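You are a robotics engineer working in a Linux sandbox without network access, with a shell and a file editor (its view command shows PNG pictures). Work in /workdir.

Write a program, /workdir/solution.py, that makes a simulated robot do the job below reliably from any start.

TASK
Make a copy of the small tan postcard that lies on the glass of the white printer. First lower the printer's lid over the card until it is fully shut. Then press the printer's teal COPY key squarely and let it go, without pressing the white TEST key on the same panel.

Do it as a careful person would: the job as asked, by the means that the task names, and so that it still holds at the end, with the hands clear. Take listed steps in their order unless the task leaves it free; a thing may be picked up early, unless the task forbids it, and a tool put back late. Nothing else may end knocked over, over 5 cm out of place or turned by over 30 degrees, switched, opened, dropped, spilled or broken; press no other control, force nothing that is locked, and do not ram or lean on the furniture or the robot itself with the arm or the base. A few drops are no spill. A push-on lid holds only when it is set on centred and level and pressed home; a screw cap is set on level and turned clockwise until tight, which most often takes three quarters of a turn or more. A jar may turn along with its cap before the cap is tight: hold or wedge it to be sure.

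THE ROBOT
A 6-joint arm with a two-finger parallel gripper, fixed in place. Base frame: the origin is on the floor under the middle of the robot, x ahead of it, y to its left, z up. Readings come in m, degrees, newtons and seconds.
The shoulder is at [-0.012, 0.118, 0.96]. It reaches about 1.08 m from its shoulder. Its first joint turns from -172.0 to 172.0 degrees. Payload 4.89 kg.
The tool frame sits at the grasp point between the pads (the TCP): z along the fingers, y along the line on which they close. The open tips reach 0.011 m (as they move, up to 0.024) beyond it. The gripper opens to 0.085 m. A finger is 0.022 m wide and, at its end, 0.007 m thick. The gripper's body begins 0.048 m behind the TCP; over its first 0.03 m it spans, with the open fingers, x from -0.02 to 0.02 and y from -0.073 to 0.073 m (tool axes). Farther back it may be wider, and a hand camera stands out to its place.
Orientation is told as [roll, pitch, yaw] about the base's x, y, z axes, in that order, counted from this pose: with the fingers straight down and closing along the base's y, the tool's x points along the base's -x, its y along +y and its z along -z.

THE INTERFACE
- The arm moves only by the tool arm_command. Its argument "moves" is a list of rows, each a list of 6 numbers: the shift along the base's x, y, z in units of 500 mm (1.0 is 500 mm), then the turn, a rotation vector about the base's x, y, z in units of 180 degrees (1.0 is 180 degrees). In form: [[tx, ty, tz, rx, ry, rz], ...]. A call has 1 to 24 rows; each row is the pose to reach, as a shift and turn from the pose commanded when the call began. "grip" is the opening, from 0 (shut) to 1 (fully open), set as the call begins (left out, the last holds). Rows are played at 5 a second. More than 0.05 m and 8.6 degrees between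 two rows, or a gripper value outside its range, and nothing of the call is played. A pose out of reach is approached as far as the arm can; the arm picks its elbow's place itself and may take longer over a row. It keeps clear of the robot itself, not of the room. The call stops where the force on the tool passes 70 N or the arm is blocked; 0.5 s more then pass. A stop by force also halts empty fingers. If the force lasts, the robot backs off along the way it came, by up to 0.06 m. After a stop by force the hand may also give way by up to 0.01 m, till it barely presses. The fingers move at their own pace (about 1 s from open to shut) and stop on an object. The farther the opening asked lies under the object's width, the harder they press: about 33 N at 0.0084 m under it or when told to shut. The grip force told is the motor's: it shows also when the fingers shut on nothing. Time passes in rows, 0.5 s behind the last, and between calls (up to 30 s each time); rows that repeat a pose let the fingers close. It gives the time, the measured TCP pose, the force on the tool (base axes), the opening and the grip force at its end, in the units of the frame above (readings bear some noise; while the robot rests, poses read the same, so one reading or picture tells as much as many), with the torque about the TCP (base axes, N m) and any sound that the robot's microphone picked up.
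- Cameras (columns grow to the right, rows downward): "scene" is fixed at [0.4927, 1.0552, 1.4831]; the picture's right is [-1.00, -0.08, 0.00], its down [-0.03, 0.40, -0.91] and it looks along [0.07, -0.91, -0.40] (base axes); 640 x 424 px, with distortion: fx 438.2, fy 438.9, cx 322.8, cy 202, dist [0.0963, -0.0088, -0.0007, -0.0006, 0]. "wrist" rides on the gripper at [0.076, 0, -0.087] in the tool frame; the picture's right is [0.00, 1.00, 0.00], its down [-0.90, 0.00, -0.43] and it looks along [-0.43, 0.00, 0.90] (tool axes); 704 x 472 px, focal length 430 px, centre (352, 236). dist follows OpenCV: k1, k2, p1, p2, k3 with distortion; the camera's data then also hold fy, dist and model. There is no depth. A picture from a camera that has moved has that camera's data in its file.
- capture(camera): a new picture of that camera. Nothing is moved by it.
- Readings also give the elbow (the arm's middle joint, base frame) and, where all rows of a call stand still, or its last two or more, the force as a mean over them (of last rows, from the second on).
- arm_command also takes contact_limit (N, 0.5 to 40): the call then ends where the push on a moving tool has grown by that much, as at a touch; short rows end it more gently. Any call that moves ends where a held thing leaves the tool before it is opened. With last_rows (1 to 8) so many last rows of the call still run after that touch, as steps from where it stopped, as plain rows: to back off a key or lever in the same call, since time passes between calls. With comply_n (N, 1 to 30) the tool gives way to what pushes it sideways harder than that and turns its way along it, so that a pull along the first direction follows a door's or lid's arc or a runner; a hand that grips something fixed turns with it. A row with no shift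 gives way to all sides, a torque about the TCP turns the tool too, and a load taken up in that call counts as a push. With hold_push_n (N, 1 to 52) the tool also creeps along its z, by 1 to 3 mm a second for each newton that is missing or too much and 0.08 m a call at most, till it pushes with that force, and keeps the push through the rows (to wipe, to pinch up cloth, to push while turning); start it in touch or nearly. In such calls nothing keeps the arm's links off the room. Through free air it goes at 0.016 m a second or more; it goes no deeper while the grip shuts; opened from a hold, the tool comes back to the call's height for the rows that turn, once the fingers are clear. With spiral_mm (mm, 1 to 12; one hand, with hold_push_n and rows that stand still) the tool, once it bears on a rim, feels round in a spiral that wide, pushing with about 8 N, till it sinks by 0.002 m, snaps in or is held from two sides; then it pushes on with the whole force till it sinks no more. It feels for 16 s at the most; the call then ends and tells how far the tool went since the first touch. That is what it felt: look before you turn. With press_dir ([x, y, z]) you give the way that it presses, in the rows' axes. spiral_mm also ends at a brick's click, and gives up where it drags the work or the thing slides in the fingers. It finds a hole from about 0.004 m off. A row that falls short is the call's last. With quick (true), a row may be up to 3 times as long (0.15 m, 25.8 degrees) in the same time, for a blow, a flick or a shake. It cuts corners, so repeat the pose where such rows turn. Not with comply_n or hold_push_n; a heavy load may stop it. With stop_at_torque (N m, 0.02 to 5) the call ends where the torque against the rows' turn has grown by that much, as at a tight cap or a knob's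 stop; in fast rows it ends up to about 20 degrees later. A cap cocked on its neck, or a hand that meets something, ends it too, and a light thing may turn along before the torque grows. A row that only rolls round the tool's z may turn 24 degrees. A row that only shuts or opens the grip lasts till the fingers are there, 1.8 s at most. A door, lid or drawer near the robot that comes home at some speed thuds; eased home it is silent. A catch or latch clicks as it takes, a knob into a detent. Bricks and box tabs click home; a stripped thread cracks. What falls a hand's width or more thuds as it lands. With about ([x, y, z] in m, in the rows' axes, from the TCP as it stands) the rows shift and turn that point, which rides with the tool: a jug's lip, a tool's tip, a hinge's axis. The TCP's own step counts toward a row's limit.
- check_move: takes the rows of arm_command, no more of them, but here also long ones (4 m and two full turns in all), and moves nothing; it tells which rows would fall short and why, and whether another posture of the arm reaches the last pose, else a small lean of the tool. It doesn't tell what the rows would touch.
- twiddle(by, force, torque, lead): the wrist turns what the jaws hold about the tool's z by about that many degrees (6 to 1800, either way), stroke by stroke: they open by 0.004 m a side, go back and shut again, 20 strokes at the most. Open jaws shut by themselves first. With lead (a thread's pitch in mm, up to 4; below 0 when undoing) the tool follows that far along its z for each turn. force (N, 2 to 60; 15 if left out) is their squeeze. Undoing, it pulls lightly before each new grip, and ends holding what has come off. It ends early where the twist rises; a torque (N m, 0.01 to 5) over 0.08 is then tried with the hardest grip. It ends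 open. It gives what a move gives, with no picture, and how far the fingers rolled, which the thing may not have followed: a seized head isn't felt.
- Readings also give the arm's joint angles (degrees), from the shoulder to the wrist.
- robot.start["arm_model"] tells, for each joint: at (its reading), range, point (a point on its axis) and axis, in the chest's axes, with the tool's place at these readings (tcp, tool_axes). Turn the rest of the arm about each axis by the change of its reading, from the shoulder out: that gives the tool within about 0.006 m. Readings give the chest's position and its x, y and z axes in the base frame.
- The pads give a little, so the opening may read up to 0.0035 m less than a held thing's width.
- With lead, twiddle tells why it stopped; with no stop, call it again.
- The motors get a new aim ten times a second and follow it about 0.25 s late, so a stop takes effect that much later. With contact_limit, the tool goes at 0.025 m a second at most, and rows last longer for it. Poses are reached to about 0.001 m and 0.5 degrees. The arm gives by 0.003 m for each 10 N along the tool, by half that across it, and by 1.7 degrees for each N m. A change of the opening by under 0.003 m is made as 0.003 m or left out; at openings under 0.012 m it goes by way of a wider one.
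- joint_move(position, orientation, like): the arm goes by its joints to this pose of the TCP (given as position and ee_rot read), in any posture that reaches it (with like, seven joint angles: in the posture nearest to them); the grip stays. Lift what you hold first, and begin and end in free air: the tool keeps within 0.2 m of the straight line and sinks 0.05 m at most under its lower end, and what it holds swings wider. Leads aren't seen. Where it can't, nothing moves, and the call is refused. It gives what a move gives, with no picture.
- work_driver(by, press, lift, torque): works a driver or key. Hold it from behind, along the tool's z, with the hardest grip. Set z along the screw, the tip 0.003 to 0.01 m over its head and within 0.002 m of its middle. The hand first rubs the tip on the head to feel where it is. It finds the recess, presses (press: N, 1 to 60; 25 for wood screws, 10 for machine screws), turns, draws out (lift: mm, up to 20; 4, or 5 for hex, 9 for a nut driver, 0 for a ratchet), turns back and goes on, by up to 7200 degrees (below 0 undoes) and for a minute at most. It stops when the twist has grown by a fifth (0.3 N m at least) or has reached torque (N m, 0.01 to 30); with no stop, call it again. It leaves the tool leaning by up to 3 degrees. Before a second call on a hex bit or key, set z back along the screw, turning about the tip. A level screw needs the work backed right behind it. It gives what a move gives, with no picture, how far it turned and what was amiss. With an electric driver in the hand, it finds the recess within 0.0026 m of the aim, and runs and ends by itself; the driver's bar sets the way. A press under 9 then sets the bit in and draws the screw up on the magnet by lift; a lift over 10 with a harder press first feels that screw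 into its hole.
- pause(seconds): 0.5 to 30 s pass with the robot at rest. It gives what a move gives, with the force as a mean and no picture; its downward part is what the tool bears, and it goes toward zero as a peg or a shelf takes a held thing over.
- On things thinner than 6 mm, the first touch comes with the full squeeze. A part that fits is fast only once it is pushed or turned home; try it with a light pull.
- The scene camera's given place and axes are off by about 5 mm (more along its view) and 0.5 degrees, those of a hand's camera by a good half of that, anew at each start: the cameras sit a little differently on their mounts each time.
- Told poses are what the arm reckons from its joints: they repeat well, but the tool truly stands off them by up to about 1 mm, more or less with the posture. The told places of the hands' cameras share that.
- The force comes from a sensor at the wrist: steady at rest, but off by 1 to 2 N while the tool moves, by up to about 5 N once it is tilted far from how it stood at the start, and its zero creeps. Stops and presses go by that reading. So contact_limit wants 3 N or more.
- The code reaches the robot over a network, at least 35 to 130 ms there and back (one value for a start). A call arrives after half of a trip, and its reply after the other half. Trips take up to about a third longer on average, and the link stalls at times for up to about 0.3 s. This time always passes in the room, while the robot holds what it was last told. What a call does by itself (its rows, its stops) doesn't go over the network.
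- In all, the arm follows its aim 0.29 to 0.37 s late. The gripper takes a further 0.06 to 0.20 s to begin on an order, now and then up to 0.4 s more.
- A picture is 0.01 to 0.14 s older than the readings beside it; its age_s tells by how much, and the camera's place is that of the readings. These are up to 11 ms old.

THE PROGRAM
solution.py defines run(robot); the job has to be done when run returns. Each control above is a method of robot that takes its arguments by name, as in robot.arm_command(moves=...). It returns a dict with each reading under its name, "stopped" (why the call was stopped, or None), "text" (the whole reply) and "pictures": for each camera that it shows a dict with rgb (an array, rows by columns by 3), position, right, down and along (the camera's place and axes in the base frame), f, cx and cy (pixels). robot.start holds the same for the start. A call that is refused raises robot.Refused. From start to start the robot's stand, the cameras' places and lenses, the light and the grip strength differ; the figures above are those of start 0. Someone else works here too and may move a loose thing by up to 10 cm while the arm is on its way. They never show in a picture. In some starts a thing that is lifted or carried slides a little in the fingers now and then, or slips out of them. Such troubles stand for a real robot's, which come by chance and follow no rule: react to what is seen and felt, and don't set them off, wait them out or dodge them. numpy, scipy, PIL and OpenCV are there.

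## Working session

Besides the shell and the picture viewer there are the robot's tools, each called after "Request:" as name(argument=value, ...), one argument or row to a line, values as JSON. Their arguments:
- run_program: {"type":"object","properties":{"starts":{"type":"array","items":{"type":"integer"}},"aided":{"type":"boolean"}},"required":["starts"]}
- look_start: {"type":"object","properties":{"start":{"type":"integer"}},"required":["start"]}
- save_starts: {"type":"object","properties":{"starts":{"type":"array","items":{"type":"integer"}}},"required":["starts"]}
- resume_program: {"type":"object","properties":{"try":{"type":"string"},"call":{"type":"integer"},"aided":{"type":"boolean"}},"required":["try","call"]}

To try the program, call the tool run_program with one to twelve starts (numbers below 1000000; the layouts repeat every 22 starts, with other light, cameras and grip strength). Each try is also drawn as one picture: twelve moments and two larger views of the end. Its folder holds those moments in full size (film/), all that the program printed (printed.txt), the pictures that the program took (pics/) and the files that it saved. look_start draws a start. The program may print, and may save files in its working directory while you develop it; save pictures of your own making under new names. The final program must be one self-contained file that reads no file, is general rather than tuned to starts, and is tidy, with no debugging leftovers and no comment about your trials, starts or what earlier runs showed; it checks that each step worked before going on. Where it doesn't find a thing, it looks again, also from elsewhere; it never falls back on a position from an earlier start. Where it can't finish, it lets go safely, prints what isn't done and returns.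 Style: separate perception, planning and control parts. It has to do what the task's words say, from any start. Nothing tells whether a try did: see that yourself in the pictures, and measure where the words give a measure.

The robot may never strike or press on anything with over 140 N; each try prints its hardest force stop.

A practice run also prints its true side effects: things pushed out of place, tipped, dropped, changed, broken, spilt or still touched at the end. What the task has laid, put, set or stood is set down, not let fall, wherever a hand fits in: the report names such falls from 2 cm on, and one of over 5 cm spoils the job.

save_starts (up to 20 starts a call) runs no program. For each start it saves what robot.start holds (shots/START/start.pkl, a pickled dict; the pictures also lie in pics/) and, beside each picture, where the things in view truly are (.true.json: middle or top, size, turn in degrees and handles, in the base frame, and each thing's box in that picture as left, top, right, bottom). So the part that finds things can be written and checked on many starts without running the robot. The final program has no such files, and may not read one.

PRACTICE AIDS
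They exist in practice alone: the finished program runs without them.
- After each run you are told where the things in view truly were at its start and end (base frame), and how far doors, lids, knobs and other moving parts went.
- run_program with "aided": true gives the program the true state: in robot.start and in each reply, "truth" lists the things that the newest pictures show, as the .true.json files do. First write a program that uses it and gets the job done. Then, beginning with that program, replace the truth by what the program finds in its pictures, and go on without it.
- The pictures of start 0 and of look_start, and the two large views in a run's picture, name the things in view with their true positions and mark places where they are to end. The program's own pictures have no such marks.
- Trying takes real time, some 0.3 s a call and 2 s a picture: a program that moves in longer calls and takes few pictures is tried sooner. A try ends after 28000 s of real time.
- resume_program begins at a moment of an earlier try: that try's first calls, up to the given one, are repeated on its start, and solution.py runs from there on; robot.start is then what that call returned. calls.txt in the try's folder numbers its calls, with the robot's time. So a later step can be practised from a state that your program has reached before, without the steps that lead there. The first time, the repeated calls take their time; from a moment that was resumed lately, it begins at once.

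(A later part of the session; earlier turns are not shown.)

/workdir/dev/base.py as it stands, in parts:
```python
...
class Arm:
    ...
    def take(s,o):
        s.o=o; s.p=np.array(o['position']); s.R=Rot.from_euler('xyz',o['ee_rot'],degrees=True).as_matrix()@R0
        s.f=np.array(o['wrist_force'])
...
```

View /workdir/dev/z.png

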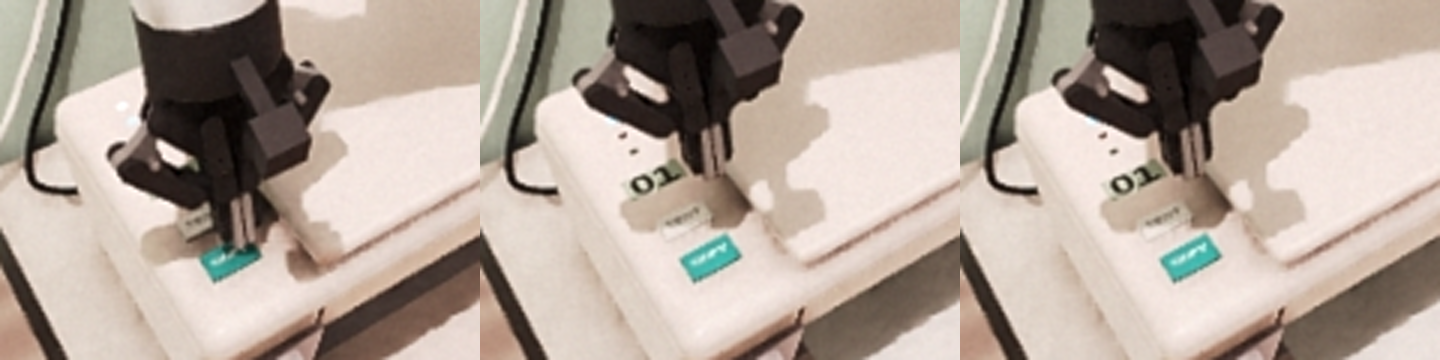

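```bash
cd /workdir; cat > dev/p0.py <<'E'
from dataclasses import dataclass
import cv2
import numpy as np
from scipy.optimize import least_squares
UP = np.array([0.0, 0.0, 1.0])
GLASS_SIZE = np.array([0.30, 0.21])

class View:
    """A picture with its camera's geometry."""
    def __init__(self, picture):
        self.rgb = np.asarray(picture["rgb"], np.float32)
        self.grey = self.rgb.mean(axis=2)
        self.origin = np.asarray(picture["position"], float)
        self.axes = np.array([picture[k] for k in ("right", "down", "along")], float)
        f = picture["f"]
        self.matrix = np.array([[f, 0, picture["cx"]], [0, picture.get("fy", f), picture["cy"]], [0, 0, 1]], float)
        self.dist = np.asarray(picture.get("dist", np.zeros(5)), float)
    def project(self, points):
        points = np.asarray(points, float)
        local = (points.reshape(-1, 3) - self.origin) @ self.axes.T
        pixels, _ = cv2.projectPoints(local, np.zeros(3), np.zeros(3), self.matrix, self.dist)
        return pixels.reshape(points.shape[:-1] + (2,))
    def rays(self, pixels):
        flat = cv2.undistortPoints(np.asarray(pixels, float).reshape(-1, 1, 2), self.matrix, self.dist)[:, 0]
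        rays = np.c_[flat, np.ones(len(flat))] @ self.axes
        return rays / np.linalg.norm(rays, axis=1, keepdims=True)

def sample(image, pixels):
    pixels = np.asarray(pixels, np.float32)
    return cv2.remap(image, pixels[..., 0], pixels[..., 1], cv2.INTER_LINEAR, borderMode=cv2.BORDER_REPLICATE)

def edge_plane(view, a, b, inside):
    along=(b-a)/np.linalg.norm(b-a); out=np.array([along[1],-along[0]])
    if out@(a-inside)<0: out=-out
    steps=np.arange(-5,5.01,.25)
    base=a+np.linspace(.08,.92,40)[:,None]*(b-a)
    prof=sample(view.grey, base[:,None]+steps[None,:,None]*out)
    slope=prof[:,4:]-prof[:,:-4]; mid=steps[2:-2]
    peak=slope.max(axis=1,keepdims=True)
    w=np.clip(slope-.5*peak,0,None)
    good=peak[:,0]>max(10,.5*np.median(peak))
    if good.sum()<20: return None
    pts=base[good]+((w@mid)[good]/w.sum(1)[good])[:,None]*out
    rays=view.rays(pts); keep=np.ones(len(rays),bool)
    for _ in range(3):
        n=np.linalg.svd(rays[keep])[2][-1]; miss=np.abs(rays@n)*view.matrix[0,0]
        keep=miss<max(.4,2.5*np.median(miss))
    return n if (miss<1).sum()>=20 else None

def dark_quads(view):
    sm=cv2.GaussianBlur(view.grey,(0,0),.8); white=np.percentile(sm,90)
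    for share in (.55,.45,.65,.35,.75):
        mask=cv2.morphologyEx((sm<share*white).astype(np.uint8),cv2.MORPH_OPEN,np.ones((3,3),np.uint8))
        for c in cv2.findContours(mask,cv2.RETR_LIST,cv2.CHAIN_APPROX_SIMPLE)[0]:
            area=cv2.contourArea(c)
            if area<800: continue
            hull=cv2.convexHull(c)
            if len(hull)<4: continue
            quad=cv2.approxPolyN(hull,4).reshape(-1,2).astype(float)
            if area<.8*cv2.contourArea(quad.astype(np.float32)): continue
            pl=[edge_plane(view,quad[i],quad[(i+1)%4],quad.mean(0)) for i in range(4)]
            if any(p is None for p in pl): continue
            rays=np.array([np.cross(pl[i-1],pl[i]) for i in range(4)])
            rays*=(np.sign(rays@view.axes[2])/np.linalg.norm(rays,axis=1))[:,None]
            yield share,rays
E
cat > dev/t0.py <<'E'
from p0 import *
import pickle
np.set_printoptions(precision=4,suppress=True,linewidth=200)
def desc(v):
    out=[]
    for sh,r in dark_quads(v):
        if (r[:,2]>-.1).any(): continue
        P=v.origin+r*((0.8655-v.origin[2])/r[:,2])[:,None]
        s=np.linalg.norm(P-np.roll(P,1,0),axis=1); d=np.linalg.norm(P[0]-P[2])-np.linalg.norm(P[1]-P[3])
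        out.append((sh,P.mean(0)[:2],np.sort(s),round(d,4)))
    return out
for c,o in pickle.load(open('/workdir/runs/003_start0/shots.pkl','rb'))[:3]:
    print(c,desc(View(o['pictures'][c]))[:2])
for i in range(40):
    s=pickle.load(open(f'/workdir/shots/{i}/start.pkl','rb'))
    for c in ['scene','wrist']:
        d=desc(View(s['pictures'][c])); print(i,c,len(d),d[:1])
E
cd dev; time python3 t0.py
```

```text
wrist [(0.55, array([0.728, 0.251]), array([0.0761, 0.0768, 0.1   , 0.1017]), np.float64(-0.0014)), (0.55, array([0.7266, 0.2503]), array([0.215 , 0.2153, 0.2903, 0.2909]), np.float64(0.0002))]
wrist [(0.55, array([0.7276, 0.2517]), array([0.0725, 0.0759, 0.1001, 0.1003]), np.float64(0.0011)), (0.55, array([0.7255, 0.2522]), array([0.2144, 0.2145, 0.2904, 0.2905]), np.float64(0.0001))]
wrist [(0.55, array([0.7267, 0.2518]), array([0.0735, 0.0736, 0.0985, 0.0994]), np.float64(0.0004)), (0.55, array([0.7253, 0.2515]), array([0.2147, 0.2152, 0.2904, 0.2908]), np.float64(0.0005))]
0 scene 6 [(0.55, array([0.7294, 0.2554]), array([0.2116, 0.2119, 0.2859, 0.2862]), np.float64(0.0021))]
0 wrist 10 [(0.55, array([0.7328, 0.2501]), array([0.0758, 0.0784, 0.1015, 0.1024]), np.float64(0.0005))]
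1 scene 4 [(0.55, array([0.6953, 0.2115]), array([0.2119, 0.2126, 0.2898, 0.2899]), np.float64(-0.0031))]
1 wrist 5 [(0.55, array([0.6956, 0.2186]), array([0.2133, 0.2136, 0.2892, 0.2892]), np.float64(-0.0002))]
2 scene 6 [(0.55, array([0.725 , 0.2044]), array([0.2039, 0.2047, 0.2799, 0.2817]), np.float64(0.0054))]
2 wrist 2 [(0.55, array([ 0.3382, -0.0134]), array([0.0346, 0.0351, 0.0858, 0.0998]), np.float64(0.016))]
3 scene 4 [(0.55, array([0.7329, 0.2429]), array([0.2166, 0.2171, 0.2909, 0.2915]), np.float64(-0.0006))]
3 wrist 0 []
4 scene 5 [(0.55, array([0.7041, 0.2149]), array([0.2158, 0.2163, 0.2911, 0.2916]), np.float64(0.0003))]
4 wrist 0 []
5 scene 8 [(0.55, array([0.7356, 0.1973]), array([0.0806, 0.0812, 0.1007, 0.114 ]), np.float64(-0.0197))]
5 wrist 4 [(0.55, array([0.7291, 0.1807]), array([0.0715, 0.0787, 0.0992, 0.1005]), np.float64(0.0035))]
6 scene 5 [(0.55, array([0.7389, 0.2593]), array([0.2129, 0.2129, 0.2874, 0.2874]), np.float64(0.002))]
6 wrist 6 [(0.55, array([0.7331, 0.2452]), array([0.2134, 0.2139, 0.2875, 0.2881]), np.float64(-0.0008))]
7 scene 5 [(0.55, array([0.6936, 0.212 ]), array([0.2125, 0.2129, 0.2872, 0.2873]), np.float64(-0.0003))]
7 wrist 5 [(0.55, array([0.6944, 0.2094]), array([0.075 , 0.0751, 0.0989, 0.0995]), np.float64(0.0005))]
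8 scene 4 [(0.55, array([0.7192, 0.1626]), array([0.2172, 0.218 , 0.2961, 0.2982]), np.float64(-0.004))]
8 wrist 5 [(0.55, array([0.736 , 0.1823]), array([0.0768, 0.0784, 0.1003, 0.1004]), np.float64(0.0007))]
9 scene 5 [(0.55, array([0.7213, 0.2558]), array([0.2097, 0.2104, 0.2877, 0.2886]), np.float64(0.0009))]
9 wrist 0 []
10 scene 4 [(0.55, array([0.6837, 0.2307]), array([0.2085, 0.2088, 0.2848, 0.2856]), np.float64(0.0018))]
10 wrist 0 []
11 scene 4 [(0.55, array([0.7282, 0.168 ]), array([0.2147, 0.2163, 0.2894, 0.2899]), np.float64(-0.0036))]
11 wrist 0 []
12 scene 5 [(0.55, array([0.7464, 0.2317]), array([0.2211, 0.2222, 0.2928, 0.2944]), np.float64(0.0023))]
12 wrist 0 []
13 scene 4 [(0.55, array([0.6972, 0.198 ]), array([0.2172, 0.2174, 0.2914, 0.2922]), np.float64(-0.0037))]
13 wrist 6 [(0.55, array([0.6953, 0.2122]), array([0.2114, 0.2119, 0.2857, 0.286 ]), np.float64(-0.0001))]
14 scene 5 [(0.55, array([0.7306, 0.1747]), array([0.2123, 0.2124, 0.287 , 0.2877]), np.float64(0.0018))]
14 wrist 0 []
15 scene 5 [(0.55, array([0.7087, 0.2195]), array([0.2151, 0.2154, 0.2901, 0.2902]), np.float64(0.0029))]
15 wrist 11 [(0.55, array([0.6933, 0.2136]), array([0.0745, 0.0762, 0.0995, 0.0995]), np.float64(-0.0001))]
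16 scene 4 [(0.55, array([0.7265, 0.1913]), array([0.2107, 0.2116, 0.2853, 0.2854]), np.float64(0.001))]
16 wrist 5 [(0.55, array([0.7182, 0.1813]), array([0.2085, 0.2094, 0.2825, 0.2832]), np.float64(0.0023))]
17 scene 6 [(0.55, array([0.6938, 0.2242]), array([0.2112, 0.2115, 0.2838, 0.284 ]), np.float64(0.0015))]
17 wrist 0 []
18 scene 5 [(0.55, array([0.7419, 0.1872]), array([0.2108, 0.2113, 0.2864, 0.2865]), np.float64(0.0012))]
18 wrist 0 []
19 scene 7 [(0.55, array([0.6922, 0.2253]), array([0.21  , 0.2103, 0.2828, 0.2845]), np.float64(0.003))]
19 wrist 7 [(0.55, array([0.6864, 0.2142]), array([0.2086, 0.2092, 0.2828, 0.2833]), np.float64(0.0017))]
20 scene 6 [(0.55, array([1.0085, 0.0912]), array([0.0765, 0.2095, 0.3062, 0.4575]), np.float64(-0.3501))]
20 wrist 6 [(0.55, array([0.7245, 0.1819]), array([0.2108, 0.2112, 0.2845, 0.2848]), np.float64(0.0004))]
21 scene 5 [(0.55, array([0.7302, 0.1919]), array([0.2101, 0.2107, 0.285 , 0.2857]), np.float64(0.0021))]
21 wrist 6 [(0.55, array([0.7272, 0.1805]), array([0.2104, 0.2111, 0.2847, 0.2849]), np.float64(0.0011))]
22 scene 4 [(0.55, array([0.7486, 0.2547]), array([0.2164, 0.2173, 0.2916, 0.2919]), np.float64(-0.0037))]
22 wrist 4 [(0.55, array([0.7225, 0.2512]), array([0.2091, 0.2096, 0.2835, 0.284 ]), np.float64(0.0017))]
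23 scene 5 [(0.55, array([0.701 , 0.2067]), array([0.2162, 0.2162, 0.2913, 0.2917]), np.float64(-0.0038))]
23 wrist 0 []
24 scene 7 [(0.55, array([0.7382, 0.1878]), array([0.2122, 0.2123, 0.2877, 0.2878]), np.float64(0.0001))]
24 wrist 4 [(0.55, array([0.2715, 0.0245]), array([0.036 , 0.0434, 0.0619, 0.1013]), np.float64(-0.0126))]
25 scene 4 [(0.55, array([0.7243, 0.26  ]), array([0.2048, 0.2068, 0.2843, 0.2859]), np.float64(-0.0003))]
25 wrist 0 []
26 scene 4 [(0.55, array([0.6922, 0.2073]), array([0.2115, 0.2117, 0.2888, 0.2892]), np.float64(0.0005))]
26 wrist 0 []
27 scene 5 [(0.55, array([0.7352, 0.188 ]), array([0.2144, 0.2146, 0.2892, 0.2894]), np.float64(0.0018))]
27 wrist 1 [(0.55, array([ 0.3423, -0.2329]), array([0.0138, 0.0169, 0.1034, 0.1128]), np.float64(-0.0026))]
28 scene 5 [(0.55, array([0.742 , 0.2706]), array([0.2124, 0.2132, 0.285 , 0.285 ]), np.float64(0.0011))]
28 wrist 0 []
29 scene 7 [(0.55, array([0.9622, 0.183 ]), array([0.0478, 0.0675, 0.3091, 0.3146]), np.float64(-0.2801))]
29 wrist 4 [(0.55, array([0.698, 0.218]), array([0.2124, 0.213 , 0.2873, 0.2876]), np.float64(0.0001))]
30 scene 5 [(0.55, array([0.7272, 0.162 ]), array([0.2167, 0.2175, 0.2922, 0.2941]), np.float64(-0.009))]
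30 wrist 6 [(0.55, array([0.729 , 0.1855]), array([0.211 , 0.2114, 0.2868, 0.2869]), np.float64(-0.0004))]
31 scene 6 [(0.55, array([0.723 , 0.2618]), array([0.2072, 0.2073, 0.2827, 0.2837]), np.float64(0.003))]
31 wrist 7 [(0.55, array([0.7338, 0.2534]), array([0.2123, 0.2124, 0.288 , 0.2881]), np.float64(-0.0002))]
32 scene 5 [(0.55, array([0.7032, 0.2181]), array([0.213 , 0.2144, 0.2831, 0.2841]), np.float64(0.0004))]
32 wrist 1 [(0.45, array([0.2584, 0.0595]), array([0.0297, 0.0376, 0.1249, 0.1506]), np.float64(-0.0235))]
33 scene 6 [(0.55, array([0.7251, 0.1675]), array([0.2138, 0.2144, 0.2897, 0.2904]), np.float64(-0.0037))]
33 wrist 1 [(0.35, array([0.3302, 0.0045]), array([0.03  , 0.0402, 0.0555, 0.0652]), np.float64(0.0258))]
34 scene 6 [(0.55, array([0.7257, 0.251 ]), array([0.2136, 0.2139, 0.29  , 0.2907]), np.float64(0.0013))]
34 wrist 3 [(0.55, array([0.7334, 0.2558]), array([0.0749, 0.0763, 0.0944, 0.0959]), np.float64(-0.0021))]
35 scene 5 [(0.55, array([0.7133, 0.208 ]), array([0.2185, 0.2188, 0.2919, 0.2928]), np.float64(-0.0017))]
35 wrist 1 [(0.65, array([ 0.3216, -0.2329]), array([0.0153, 0.0159, 0.0957, 0.112 ]), np.float64(-0.0013))]
36 scene 5 [(0.55, array([0.7318, 0.1665]), array([0.216 , 0.2163, 0.2932, 0.2937]), np.float64(-0.003))]
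36 wrist 2 [(0.55, array([ 0.3725, -0.0797]), array([0.0181, 0.0227, 0.0967, 0.1013]), np.float64(0.0041))]
37 scene 3 [(0.55, array([0.6973, 0.2386]), array([0.2077, 0.2083, 0.2821, 0.2829]), np.float64(0.0054))]
37 wrist 0 []
38 scene 8 [(0.55, array([0.7387, 0.1822]), array([0.2132, 0.2139, 0.2854, 0.2871]), np.float64(-0.0035))]
38 wrist 1 [(0.45, array([ 0.2873, -0.0018]), array([0.033 , 0.0373, 0.0578, 0.068 ]), np.float64(0.017))]
39 scene 5 [(0.55, array([0.7007, 0.1925]), array([0.2166, 0.218 , 0.2955, 0.296 ]), np.float64(-0.0084))]
39 wrist 1 [(0.55, array([0.2187, 0.0813]), array([0.0346, 0.0445, 0.1307, 0.1622]), np.float64(0.0224))]
real	0m2.215s
user	0m2.049s
sys	0m0.305s
```

```bash
cd /workdir; cat > main.py <<'E'
"""Copy the postcard on a printer's glass: lower the lid, press it home, press COPY once.

The printer is located by its dark glass. The lid is guided down between the open
fingers and pressed home with the shut fingertips, which then press the teal key.
Lengths are in metres, angles in degrees, forces in newtons.
"""
from dataclasses import dataclass, replace

import cv2
import numpy as np
from scipy.optimize import least_squares
from scipy.spatial.transform import Rotation

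UP = np.array([0.0, 0.0, 1.0])

# The gripper.
FULL_OPENING = 0.085
TIP_REACH = 0.024                        # of the shut fingertips beyond the TCP
FINGERS_DOWN = np.diag([-1.0, 1.0, -1.0])

# The build of this kind of printer, relative to its glass.
GLASS_SIZE = np.array([0.29, 0.215])     # only scales a first, single view
HINGE_BEHIND_GLASS = 0.02
HINGE_ABOVE_GLASS = 0.009
LID_THICKNESS = 0.012
PANEL_WIDTH = 0.09


class Unfinished(Exception):
    """A step of the job could not be done."""


def unit(vector):
    return vector / np.linalg.norm(vector, axis=-1, keepdims=True)


@dataclass(frozen=True)
class Pose:
    """A place and three axes (the matrix's columns)."""
    position: np.ndarray
    axes: np.ndarray

    def shifted(self, shift):
        return Pose(self.position + shift, self.axes)

    def turned(self, axis, degrees):
        turn = Rotation.from_rotvec(np.asarray(axis) * degrees, degrees=True)
        return Pose(self.position, turn.as_matrix() @ self.axes)


@dataclass(frozen=True)
class Printer:
    """The glass's frame: x towards the key panel, y towards the front, z up."""
    centre: np.ndarray
    yaw: float
    size: np.ndarray

    @property
    def axes(self):
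        return Rotation.from_euler("z", self.yaw, degrees=True).as_matrix()

    @property
    def corners(self):
        signs = np.array([[1, 1], [-1, 1], [-1, -1], [1, -1]])
        return self.place(*(signs * self.size / 2).T)

    def place(self, x, y, z=0.0):
        """Base-frame points from coordinates in the glass's frame."""
        return self.centre + np.stack(np.broadcast_arrays(x, y, z), axis=-1) @ self.axes.T

    def lid_place(self, x, radius, angle):
        """Base-frame points in the mid-plane of the lid when it is open by the angle."""
        angle = np.radians(angle)
        return self.place(x, radius * np.cos(angle) - self.size[1] / 2 - HINGE_BEHIND_GLASS,
                          radius * np.sin(angle) + HINGE_ABOVE_GLASS)


@dataclass(frozen=True)
class Lid:
    angle: float
    length: float


# ---------------------------------------------------------------------------- perception

class View:
    """A picture with its camera's geometry and a mask of what the hand leaves free."""

    def __init__(self, picture, blockers=()):
        self.rgb = np.asarray(picture["rgb"], np.float32)
        self.grey = self.rgb.mean(axis=2)
        self.origin = np.asarray(picture["position"], float)
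        self.axes = np.array([picture[key] for key in ("right", "down", "along")], float)
        self.focal = picture["f"]
        self.matrix = np.array([[self.focal, 0, picture["cx"]],
                                [0, picture.get("fy", self.focal), picture["cy"]],
                                [0, 0, 1]], float)
        self.dist = np.asarray(picture.get("dist", np.zeros(5)), float)
        self.free = np.ones_like(self.grey)
        for corners in blockers:
            cv2.fillConvexPoly(self.free, cv2.convexHull(self.project(corners).astype(np.int32)), 0)

    def project(self, points):
        local = (points.reshape(-1, 3) - self.origin) @ self.axes.T
        pixels = cv2.projectPoints(local, np.zeros(3), np.zeros(3), self.matrix, self.dist)[0]
        pixels[local[:, 2] <= 0] = -1
        return pixels.reshape(points.shape[:-1] + (2,))

    def rays(self, pixels):
        flat = cv2.undistortPoints(pixels.reshape(-1, 1, 2), self.matrix, self.dist)[:, 0]
        return unit(np.c_[flat, np.ones(len(flat))] @ self.axes)

    def colours(self, points):
        """The colours at a grid of points, and which of the points are in sight."""
        pixels = self.project(points)
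        return sample(self.rgb, pixels), sample(self.free, pixels) > 0.99


def sample(image, pixels):
    """Interpolate an image at a grid of pixel positions; zero outside of it."""
    flat = pixels.reshape(-1, pixels.shape[-2], 2).astype(np.float32)
    values = cv2.remap(image, flat, None, cv2.INTER_LINEAR)
    return values.reshape(pixels.shape[:-1] + image.shape[2:])


class TopView:
    """A view resampled onto the plane of the glass, with the printer's white scaled to 1."""
    CELL = 0.001

    def __init__(self, view, printer):
        half = printer.size / 2 + [PANEL_WIDTH, 0.04]
        self.x, self.y = np.meshgrid(*(np.arange(-h, h, self.CELL) for h in half))
        rgb, self.seen = view.colours(printer.place(self.x, self.y))
        self.on_glass = (abs(self.x) < printer.size[0] / 2) & (abs(self.y) < printer.size[1] / 2)
        body = rgb[self.seen & ~self.on_glass]
        white = np.percentile(body, 70, axis=0) if len(body) else np.full(3, 255.0)
        self.rgb = rgb / np.maximum(white, 1)
        self.grey = self.rgb.mean(axis=2)

    def patches(self, mask):
        """The mask's blobs as (corners of the enclosing box, its sides, the filled blob)."""
        mask = cv2.morphologyEx((mask & self.seen).astype(np.uint8), cv2.MORPH_OPEN, np.ones((2, 2)))
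        mask = cv2.morphologyEx(mask, cv2.MORPH_CLOSE, np.ones((5, 5)), anchor=(2, 2))
        for outline in cv2.findContours(mask, cv2.RETR_EXTERNAL, cv2.CHAIN_APPROX_SIMPLE)[0]:
            box = cv2.minAreaRect(outline)
            sides = np.sort(box[1]) * self.CELL
            if sides[0] > 0.01 and cv2.contourArea(outline) > 0.6 * np.prod(box[1]):
                filled = cv2.drawContours(np.zeros_like(mask), [outline], 0, 1, cv2.FILLED)
                yield cv2.boxPoints(box) * self.CELL + [self.x[0, 0], self.y[0, 0]], sides, filled


def find_key(view, printer):
    """Where the teal key beside the glass appears on the glass's plane (x, y), or None."""
    top = TopView(view, printer)
    red, green, blue = np.moveaxis(top.rgb, -1, 0)
    teal = (np.minimum(green, blue) - red > 0.2 * green) & (green > 0.25) & (green > 0.8 * blue)
    for corners, sides, blob in top.patches(teal & (abs(top.x) > printer.size[0] / 2)):
        ring = cv2.dilate(blob, np.ones((9, 9))) > blob
        if sides[1] < 0.05 and top.seen[ring].all() and np.median(top.grey[ring]) > 0.45:
            return corners.mean(axis=0)
    return None


def find_card(view, printer):
    """The corners (x, y in the glass's frame) of the tan card, or None."""
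    top = TopView(view, printer)
    red, green, blue = np.moveaxis(top.rgb, -1, 0)
    tan = (np.minimum(red, green) - blue > 0.12 * green) & (green > 0.4) & (green > 0.75 * red)
    cards = [(top.on_glass[blob > 0].sum(), corners) for corners, sides, blob in top.patches(tan)
             if sides[0] > 0.04 and sides[1] < 0.17 and top.on_glass[blob > 0].any()]
    return max(cards, key=lambda card: card[0])[1] if cards else None


def edge_plane(view, start, end, inside):
    """The normal of the plane through the camera and a straight dark-to-light edge, or None."""
    outward = unit(end - start)[::-1] * [1, -1]
    outward *= np.sign(outward @ (start - inside))
    offsets = np.arange(-5, 5.01, 0.25)
    stations = start + np.linspace(0.08, 0.92, 40)[:, None] * (end - start)
    profiles = sample(view.grey, stations[:, None] + offsets[:, None] * outward)
    slopes = profiles[:, 4:] - profiles[:, :-4]
    peaks = slopes.max(axis=1)
    sharp = peaks > max(8, np.median(peaks) / 2)
    if sharp.sum() < 20:
        return None
    weights = np.maximum(slopes - peaks[:, None] / 2, 0)[sharp]
    rays = view.rays(stations[sharp] + (weights @ offsets[2:-2] / weights.sum(axis=1))[:, None] * outward)
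    on_line = np.ones(len(rays), bool)
    for _ in range(3):
        normal = np.linalg.svd(rays[on_line])[2][-1]
        misses = abs(rays @ normal) * view.focal
        on_line = misses < max(0.4, 2.5 * np.median(misses))
    return normal if (misses < 1).sum() >= 20 else None


def dark_quadrangles(view):
    """The rays to the corners of each dark, straight-edged quadrangle in a view."""
    smooth = cv2.GaussianBlur(view.grey, (0, 0), 0.8)
    white = np.percentile(smooth, 90)
    for share in (0.55, 0.45, 0.65, 0.35, 0.75):
        dark = cv2.morphologyEx((smooth < share * white).astype(np.uint8), cv2.MORPH_OPEN, np.ones((3, 3)))
        for outline in cv2.findContours(dark, cv2.RETR_LIST, cv2.CHAIN_APPROX_SIMPLE)[0]:
            hull, area = cv2.convexHull(outline), cv2.contourArea(outline)
            if area < 800 or len(hull) < 4:
                continue
            quad = cv2.approxPolyN(hull, 4).reshape(-1, 2).astype(float)
            if len(quad) != 4 or area < 0.7 * cv2.contourArea(quad.astype(np.float32)):
                continue
            planes = [edge_plane(view, quad[i - 1], quad[i], quad.mean(axis=0)) for i in range(4)]
            if all(plane is not None for plane in planes):
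                rays = unit(np.cross(planes, np.roll(planes, 1, axis=0)))
                yield rays * np.sign(rays @ view.axes[2])[:, None]


def level_rectangle(origin, rays):
    """The level rectangle of a glass's area and shape whose corners lie on the rays, or None."""
    if (rays[:, 2] > -0.1).any():
        return None
    corners = rays / -rays[:, 2:]
    sides = corners - np.roll(corners, 1, axis=0)
    long, short = sorted([(sides[0] - sides[2]) / 2, (sides[1] - sides[3]) / 2], key=np.linalg.norm)[::-1]
    size = np.linalg.norm([long, short], axis=1)
    skew = max(abs(unit(long) @ unit(short)), np.linalg.norm(sides[0] + sides[2]) / size[0])
    if skew > 0.1 or not 1.2 < size[0] / size[1] < 1.55:
        return None
    scale = np.sqrt(GLASS_SIZE.prod() / size.prod())
    return Printer(origin + scale * corners.mean(axis=0), np.degrees(np.arctan2(long[1], long[0])), scale * size)


@dataclass(frozen=True)
class Sighting:
    """The printer as judged from one view, with the rays to its glass's corners."""
    view: View
    printer: Printer
    rays: np.ndarray


def sight_printer(view):
    """Find a dark level rectangle with a teal key beside it; None if there is none."""
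    for rays in dark_quadrangles(view):
        printer = level_rectangle(view.origin, rays)
        key = None if printer is None else find_key(view, printer)
        if key is not None:
            if key[0] < 0:
                printer = replace(printer, yaw=printer.yaw + 180)
            order = np.argmax(unit(printer.corners - view.origin) @ rays.T, axis=1)
            return Sighting(view, printer, rays[order])
    return None


def triangulate_printer(sightings):
    """Fit the glass's place, turn and size to sightings from several places; None if they disagree."""
    def misses(values):
        corners = Printer(values[:3], values[3], values[4:]).corners
        return np.concatenate([(unit(corners - s.view.origin) - s.rays).ravel() for s in sightings])

    guess = sightings[0].printer
    fit = least_squares(misses, [*guess.centre, guess.yaw, *guess.size])
    return Printer(fit.x[:3], fit.x[3], fit.x[4:]) if abs(fit.fun).max() < 0.015 else None


def triangulate_key(views, printer):
    """The base-frame point nearest to the views' rays to the teal key, or None."""
    spots = [find_key(view, printer) for view in views]
    if any(spot is None for spot in spots):
        return None
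    rays = [unit(printer.place(*spot) - view.origin) for view, spot in zip(views, spots)]
    across = [np.eye(3) - np.outer(ray, ray) for ray in rays]
    key = np.linalg.solve(sum(across), sum(a @ view.origin for a, view in zip(across, views)))
    return key if abs(key[2] - printer.centre[2]) < 0.02 else None


def edge_evidence(views, lines):
    """How clearly (0 to 1) the views show an edge along each line of points."""
    total, count = 0.0, 0.0
    for view in views:
        smooth = cv2.GaussianBlur(view.rgb, (0, 0), 1.2)
        pixels = view.project(lines)
        across = 2 * unit(pixels[..., -1:, :] - pixels[..., :1, :] + 1e-9)[..., ::-1] * [1, -1]
        seen = np.minimum(sample(view.free, pixels + across), sample(view.free, pixels - across)) > 0.99
        step = np.linalg.norm(sample(smooth, pixels + across) - sample(smooth, pixels - across), axis=-1)
        total = total + (seen * step / (step + 8)).sum(axis=-1)
        count = count + seen.sum(axis=-1)
    return total / np.maximum(count, 0.6 * len(views) * lines.shape[-2])


def measure_lid(views, printer):
    """The angle and length that best fit the lid's free edge and sides to the views, or None."""
    angles = np.arange(45, 115, 1.0)[:, None, None]
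    half_width, depth = printer.size[0] / 2, printer.size[1] + HINGE_BEHIND_GLASS
    lengths = depth + np.arange(0, 0.06, 0.002)
    widths = half_width + np.arange(0, 0.04, 0.002)[:, None]
    along = np.linspace(0.15, 0.95, 24) * depth
    free_edge = edge_evidence(views, printer.lid_place(np.linspace(-1, 1, 24) * half_width, lengths[:, None], angles))
    sides = [edge_evidence(views, printer.lid_place(sign * widths, along, angles)).max(axis=1) for sign in (1, -1)]
    scores = (2 * free_edge.max(axis=1) + sum(sides)) / 4
    best = scores.argmax()
    if scores[best] < 0.4:
        return None
    return Lid(float(angles[best, 0, 0]), float(lengths[free_edge[best].argmax()]))


def glass_is_covered(view, printer):
    """Whether something white hides the rear half of the glass."""
    top = TopView(view, printer)
    rear = top.seen & top.on_glass & (top.y < 0)
    return rear.any() and np.mean(top.rgb[rear].min(axis=1) > 0.5) > 0.7


def panel_changed(before, after, printer):
    """Whether the panel's copy counter reads differently in two views from one place."""
    tops = [TopView(view, printer) for view in (before, after)]
    panel = tops[0].seen & tops[1].seen & (tops[0].x > printer.size[0] / 2 + 0.025)
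    ink = [top.grey < 0.5 * cv2.dilate(top.grey, np.ones((7, 7))) for top in tops]
    near = [cv2.dilate(marks.astype(np.uint8), np.ones((3, 3))) > 0 for marks in ink]
    changed = panel & ((ink[0] & ~near[1]) | (ink[1] & ~near[0]))
    return changed.sum() * TopView.CELL ** 2 > 8e-6


# ------------------------------------------------------------------------------ planning

SURVEY_EYES = [(0.03, 0.32, 0.46), (-0.18, 0.18, 0.47), (-0.08, 0.36, 0.52), (0.05, 0.20, 0.50), (-0.25, 0.30, 0.45)]
GUIDE_OPENING = 0.05      # the lid's edge rides loosely between the fingers
GUIDE_DEPTH = 0.015       # of the TCP within the lid's edge
HANDOVER_ANGLE = 30       # below it, the fingertips push the lid from above
KEY_CLEARANCE = 0.06      # of the fingertips over the key, so that they do not hide it


def frame(z, y):
    """Right-handed axes with this z, and with y as near to the given one as can be."""
    z = unit(z)
    y = unit(y - (y @ z) * z)
    return np.column_stack([np.cross(y, z), y, z])


def search_poses(start):
    """Poses that raise the hand and pan its camera about the room, ending where they began."""
    raised = start.shifted(0.08 * UP)
    outward = raised.turned(raised.axes[:, 1], -20)
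    return [outward.turned(UP, yaw) for yaw in (0, 45, 90, -45, -90)] + [raised]


def survey_pose(printer, eye, mount):
    """The tool pose whose camera looks from the eye point at the glass and the open lid."""
    position = printer.place(*eye)
    axes = frame(printer.place(0.03, -0.05, 0.11) - position, printer.axes[:, 0]) @ mount.axes.T
    return Pose(position - axes @ mount.position, axes)


def guide_pose(printer, radius, angle):
    """The tool in the lid's plane, pointing at the hinge, with a finger on either face."""
    position = printer.lid_place(0.0, radius, angle)
    inward = printer.lid_place(0.0, 0.0, angle) - position
    return Pose(position, frame(inward, np.cross(printer.axes[:, 0], inward)))


def guide_arc(printer, radius, first, last):
    return [guide_pose(printer, radius, angle) for angle in np.linspace(first, last, int(abs(last - first) / 2.5) + 2)]


def tip_pose(printer, point):
    """The tool straight down, with its shut fingertips at the point."""
    return Pose(point + TIP_REACH * UP, frame(-UP, printer.axes[:, 1]))


def lid_top_pose(printer, radius, angle):
    """The shut fingertips on the lid's upper face when it is open by the angle."""
    return tip_pose(printer, printer.lid_place(0.0, radius, angle) + LID_THICKNESS / 2 * UP)


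def push_arc(printer, radius, first, last):
    return [lid_top_pose(printer, radius, angle) for angle in np.linspace(first, last, int(abs(last - first) / 2.5) + 2)]


def interpolate(start, poses, step, turn=7.0):
    """Poses along straight legs through the given ones, at most a step and a turn apart."""
    path = []
    for end in poses:
        shift = end.position - start.position
        spin = Rotation.from_matrix(end.axes @ start.axes.T).as_rotvec(degrees=True)
        count = int(max(np.linalg.norm(shift) / step, np.linalg.norm(spin) / turn)) + 1
        path += [start.shifted(shift * k / count).turned(spin, k / count) for k in range(1, count + 1)]
        start = end
    return path


# ------------------------------------------------------------------------------- control

class Arm:
    """Moves and pictures in terms of base-frame poses."""
    MAX_ROWS = 24

    def __init__(self, robot):
        self.robot = robot
        self.sounds = ""
        self._read(robot.start)
        camera = robot.start["pictures"]["wrist"]
        to_tool = self.pose.axes.T
        self.mount = Pose(to_tool @ (camera["position"] - self.pose.position),
                          frame(to_tool @ camera["along"], to_tool @ camera["right"]))

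    def _read(self, reply):
        turn = Rotation.from_euler("xyz", reply["ee_rot"], degrees=True).as_matrix()
        self.pose = Pose(np.array(reply["position"], float), turn @ FINGERS_DOWN)
        self.opening = reply["width"]
        self.sounds += str(reply.get("heard", ""))
        self.reply = reply

    def _rows(self, poses):
        return [[*((pose.position - self.pose.position) / 0.5).tolist(),
                 *(Rotation.from_matrix(pose.axes @ self.pose.axes.T).as_rotvec() / np.pi).tolist()]
                for pose in poses]

    def _play(self, poses, step, **options):
        """Go through the poses; False if the robot stopped on the way."""
        path = interpolate(self.pose, poses, step)
        for first in range(0, len(path), self.MAX_ROWS):
            self._read(self.robot.arm_command(moves=self._rows(path[first:first + self.MAX_ROWS]), **options))
            if self.reply["stopped"]:
                return False
        return True

    def reaches(self, *poses):
        return "would fall short" not in self.robot.check_move(moves=self._rows(poses))["text"]

    def move(self, *poses, step=0.04):
        """Go through free air and make sure of the arrival."""
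        for _ in range(3):
            if not self._play(poses, step):
                raise Unfinished(f"the arm was stopped ({self.reply['stopped']})")
            if np.linalg.norm(self.pose.position - poses[-1].position) < 0.0015:
                return
            poses = poses[-1:]
        raise Unfinished("a pose is out of the arm's reach")

    def feel(self, *poses, limit, step=0.02):
        """Go slowly through the poses; True if a push of that many newtons ended the move."""
        return not self._play(poses, step, contact_limit=limit)

    def press(self, depth, limit):
        """Creep down by at most the depth until the push grows by the limit; True if it did."""
        return self.feel(self.pose.shifted(-depth * UP), limit=limit, step=0.002)

    def set_opening(self, opening):
        self._read(self.robot.arm_command(moves=[[0.0] * 6], grip=opening / FULL_OPENING))

    def heard_click(self):
        """Whether something clicked since this was last asked."""
        sounds, self.sounds = self.sounds, ""
        return "click" in sounds

    def roomier_roll(self):
        """The larger turn about the tool's z that the wrist allows, up to half a turn."""
        room = max(self.reply["joints allow a turn about the tool's z of"], key=abs)
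        return float(np.clip(room, -180, 180))

    def look(self, camera="wrist"):
        return self.view(self.robot.capture(camera=camera), camera)

    def view(self, reply, camera):
        """A reply's picture; in the wrist camera's, the fingers are masked."""
        inner = self.opening / 2 - 0.004
        fingers = [np.array([[x, side * y, z] for x in (-0.016, 0.016) for y, z in
                             ((inner, 0.028), (inner + 0.025, 0.028), (inner, -0.05), (0.075, -0.05), (0.075, -0.02))])
                   @ self.pose.axes.T + self.pose.position for side in (1, -1)]
        return View(reply["pictures"][camera], fingers if camera == "wrist" else ())

    def back_away(self):
        """Draw the fingers out along their own line, which frees them from lid and key alike."""
        self._play([self.pose.shifted(-0.07 * self.pose.axes[:, 2])], step=0.02)


# ------------------------------------------------------------------------------- the job

def search_printer(arm):
    """A first, rough sighting of the printer; the hand looks about if none is at hand."""
    def views():
        for camera in ("scene", "wrist"):
            yield arm.view(arm.robot.start, camera)
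        for pose in search_poses(arm.pose):
            if arm.reaches(pose):
                arm.move(pose)
                yield arm.look("wrist")
                yield arm.look("scene")

    for view in views():
        sighting = sight_printer(view)
        if sighting is not None:
            return sighting.printer
    raise Unfinished("the printer was not found")


def survey(arm, rough):
    """Measure the printer, its lid and its key from two or more places in front of it."""
    sightings = []
    for eye in SURVEY_EYES:
        pose = survey_pose(sightings[0].printer if sightings else rough, eye, arm.mount)
        if not arm.reaches(pose):
            continue
        arm.move(pose)
        sighting = sight_printer(arm.look())
        if sighting is not None:
            sightings.append(sighting)
        printer = triangulate_printer(sightings) if len(sightings) > 1 else None
        if printer is not None:
            views = [sighting.view for sighting in sightings]
            lid, key = measure_lid(views, printer), triangulate_key(views, printer)
            if lid is not None and key is not None:
                return printer, lid, key
    raise Unfinished("the printer's glass, lid and key could not be measured")


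def card_is_on_glass(arm, printer):
    card = find_card(arm.look(), printer)
    return card is not None and (abs(card) < printer.size / 2 + 0.004).all()


def check_card(arm, printer):
    """Make sure that the card lies on the glass, looking from elsewhere if need be."""
    if card_is_on_glass(arm, printer):
        return
    for eye in SURVEY_EYES[:2]:
        arm.move(survey_pose(printer, eye, arm.mount))
        if card_is_on_glass(arm, printer):
            return
    raise Unfinished("the card is not seen lying on the glass")


def lower_lid(arm, printer, lid):
    """Guide the lid most of the way down between the fingers, and end above it."""
    outside, inside = lid.length + 0.06, lid.length - GUIDE_DEPTH
    arm.move(guide_pose(printer, outside + 0.03, lid.angle))
    check_card(arm, printer)
    arm.move(guide_pose(printer, outside + 0.03, lid.angle), guide_pose(printer, outside, lid.angle))
    arm.set_opening(GUIDE_OPENING)
    if arm.feel(guide_pose(printer, inside, lid.angle), limit=5):
        arm.back_away()
        return False
    if arm.feel(*guide_arc(printer, inside, lid.angle, HANDOVER_ANGLE), limit=30):
        raise Unfinished("the lid resists being lowered")
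    released = HANDOVER_ANGLE + 4
    arm.move(guide_pose(printer, inside, released), guide_pose(printer, outside, released), step=0.012)
    arm.move(guide_pose(printer, outside, 55), tip_pose(printer, printer.place(0.0, 0.03, 0.26)))
    return glass_is_covered(arm.look(), printer)


def lid_height(arm, printer, radius):
    """The TCP's height when the fingertips just touch the lowered lid at this radius."""
    arm.move(arm.pose.shifted(0.015 * UP), lid_top_pose(printer, radius, 0).shifted(0.015 * UP))
    if not arm.press(0.025, limit=4):
        raise Unfinished("the lid was not felt over the glass")
    return arm.pose.position[2]


def latch_lid(arm, printer, lid):
    """Push the lid down and home, no harder than needed, until it lies level."""
    radius = lid.length - 0.03
    arm.set_opening(0.0)
    arm.move(lid_top_pose(printer, radius, HANDOVER_ANGLE + 12))
    arm.feel(*push_arc(printer, radius, HANDOVER_ANGLE + 12, 4), limit=30)
    for force in (18, 28, 40):
        arm.press(0.04, limit=force)
        rear = lid_height(arm, printer, radius / 3)
        if lid_height(arm, printer, radius) - rear < 0.0023:
            return
    raise Unfinished("the lid does not shut fully")


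def aim_at_key(arm, printer, key):
    """Hover over the key and place it from two opposite sides, which cancels the camera's offset."""
    for sideways in (0.0, 0.01, -0.01):
        hover = tip_pose(printer, key + KEY_CLEARANCE * UP + sideways * printer.axes[:, 1])
        arm.move(arm.pose.shifted((hover.position[2] - arm.pose.position[2]) * UP), hover)
        roll = arm.roomier_roll()
        halfway, opposite = (hover.turned(hover.axes[:, 2], share * roll) for share in (0.5, 1.0))
        arm.move(halfway, opposite)
        views = [arm.look()]
        arm.move(halfway, hover)
        views.append(arm.look())
        found = triangulate_key(views, printer)
        if found is not None:
            return found, hover, views[-1]
    raise Unfinished("the COPY key was not seen from close by")


def press_copy(arm, printer, key):
    """Press the key straight down and let it go; press harder only if it did not take."""
    key, hover, before = aim_at_key(arm, printer, key)
    over_key = tip_pose(printer, key + 0.015 * UP)
    for force in (8, 18, 35):
        arm.move(over_key, step=0.02)
        arm.heard_click()
        arm.press(0.022 + force * 0.0005, limit=force)
        arm.move(over_key, hover, step=0.02)
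        if arm.heard_click() or panel_changed(before, arm.look(), printer):
            return
    raise Unfinished("the COPY key does not respond")


def run(robot):
    arm = Arm(robot)
    to_do = ["shut the lid", "press COPY"]
    try:
        printer = search_printer(arm)
        for _ in range(3):
            arm.set_opening(FULL_OPENING)
            printer, lid, key = survey(arm, printer)
            if lower_lid(arm, printer, lid):
                break
        else:
            raise Unfinished("the fingers did not catch the lid")
        latch_lid(arm, printer, lid)
        to_do.pop(0)
        press_copy(arm, printer, key)
        to_do.pop(0)
        arm.move(tip_pose(printer, printer.place(0.0, 0.15, 0.20)))
        print("Done: the lid is shut over the card and COPY was pressed once.")
    except (Unfinished, robot.Refused) as trouble:
        arm.back_away()
        print(f"Stopped: {trouble}. Not done: {', '.join(to_do) or 'parking the arm'}.")
E
cat > dev/t1.py <<'E'
import sys; sys.path.insert(0,'/workdir')
from main import *
import pickle,json,time,glob
np.set_printoptions(precision=4,suppress=True,linewidth=200)
S=[]
for c,o in pickle.load(open('/workdir/runs/003_start0/shots.pkl','rb'))[:3]:
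    s=sight_printer(View(o['pictures'][c])); S.append(s); print(s.printer)
P=triangulate_printer(S[1:]); print(P); V=[s.view for s in S[1:]]
t=time.time(); print(measure_lid(V,P),time.time()-t,triangulate_key(V,P),find_card(V[0],P), P.lid_place(0,0,0))
bad=0;E=[]
for d in sorted(glob.glob('/workdir/shots/*'),key=lambda x:int(x.split('/')[-1])):
    s=pickle.load(open(d+'/start.pkl','rb'))
    piv=np.array(json.load(open(d+'/pics/000_scene.true.json'))['things'][0]['pivot'])
    c0=piv+np.array([-.1135,.0655,-.009]); out=[]
    for c in ['scene','wrist']:
        g=sight_printer(View(s['pictures'][c]))
        out.append(None if g is None else ((g.printer.centre-c0).round(3).tolist(),round(g.printer.yaw%360,1)))
    if out[0] is None or np.linalg.norm(out[0][0])>.035 or abs(out[0][1]-45)>2 or (out[1] and (np.linalg.norm(out[1][0])>.03 or abs(out[1][1]-45)>2)): print(d,out)
    E.append(out[1] is not None)
print(len(E),sum(E))
E
python3 dev/t1.py
```

```text
Printer(centre=array([0.7262, 0.2504, 0.8662]), yaw=np.float64(44.97999365868658), size=array([0.2902, 0.2148]))
Printer(centre=array([0.7255, 0.2521, 0.8653]), yaw=np.float64(44.96549919417353), size=array([0.2906, 0.2145]))
Printer(centre=array([0.7252, 0.2515, 0.8659]), yaw=np.float64(45.00779330066798), size=array([0.2903, 0.2148]))
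Printer(centre=array([0.7258, 0.2515, 0.8644]), yaw=np.float64(44.963132905267976), size=array([0.2912, 0.2152]))
Lid(angle=85.0, length=0.2692484956933834) 0.06282162666320801 [0.8034 0.4627 0.8678] [[-0.0366 -0.0516]
 [ 0.0404 -0.0516]
 [ 0.0404  0.0504]
 [-0.0366  0.0504]] [0.816  0.1612 0.8734]
40 13
```

```bash
cd /workdir; cat > dev/hook.py <<'E'


# ---- development logging only
np.set_printoptions(precision=4, suppress=True, linewidth=200)
def _wrap(name, show=lambda r: r):
    f = globals()[name]
    def g(*a, **k):
        r = f(*a, **k); print('#', name, show(r)); return r
    globals()[name] = g
for _n in ['search_printer','survey','glass_is_covered','panel_changed','lid_height','triangulate_key']: _wrap(_n)
_wrap('find_card', lambda r: None if r is None else (r.mean(0), abs(r).max(0)))
_read0 = Arm._read
def _read1(self, reply):
    _read0(self, reply)
    if reply['stopped'] or 'heard' in reply['text'] or 'reach' in reply['text']:
        print('  t', reply['t'], reply['position'], reply['wrist_force'], 'heard', reply.get('heard'), str(reply['stopped'])[:60], 'SHORT' if 'out of reach' in reply['text'] else '')
Arm._read = _read1
E
cat main.py dev/hook.py > solution.py
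```

```text
(no output)
```

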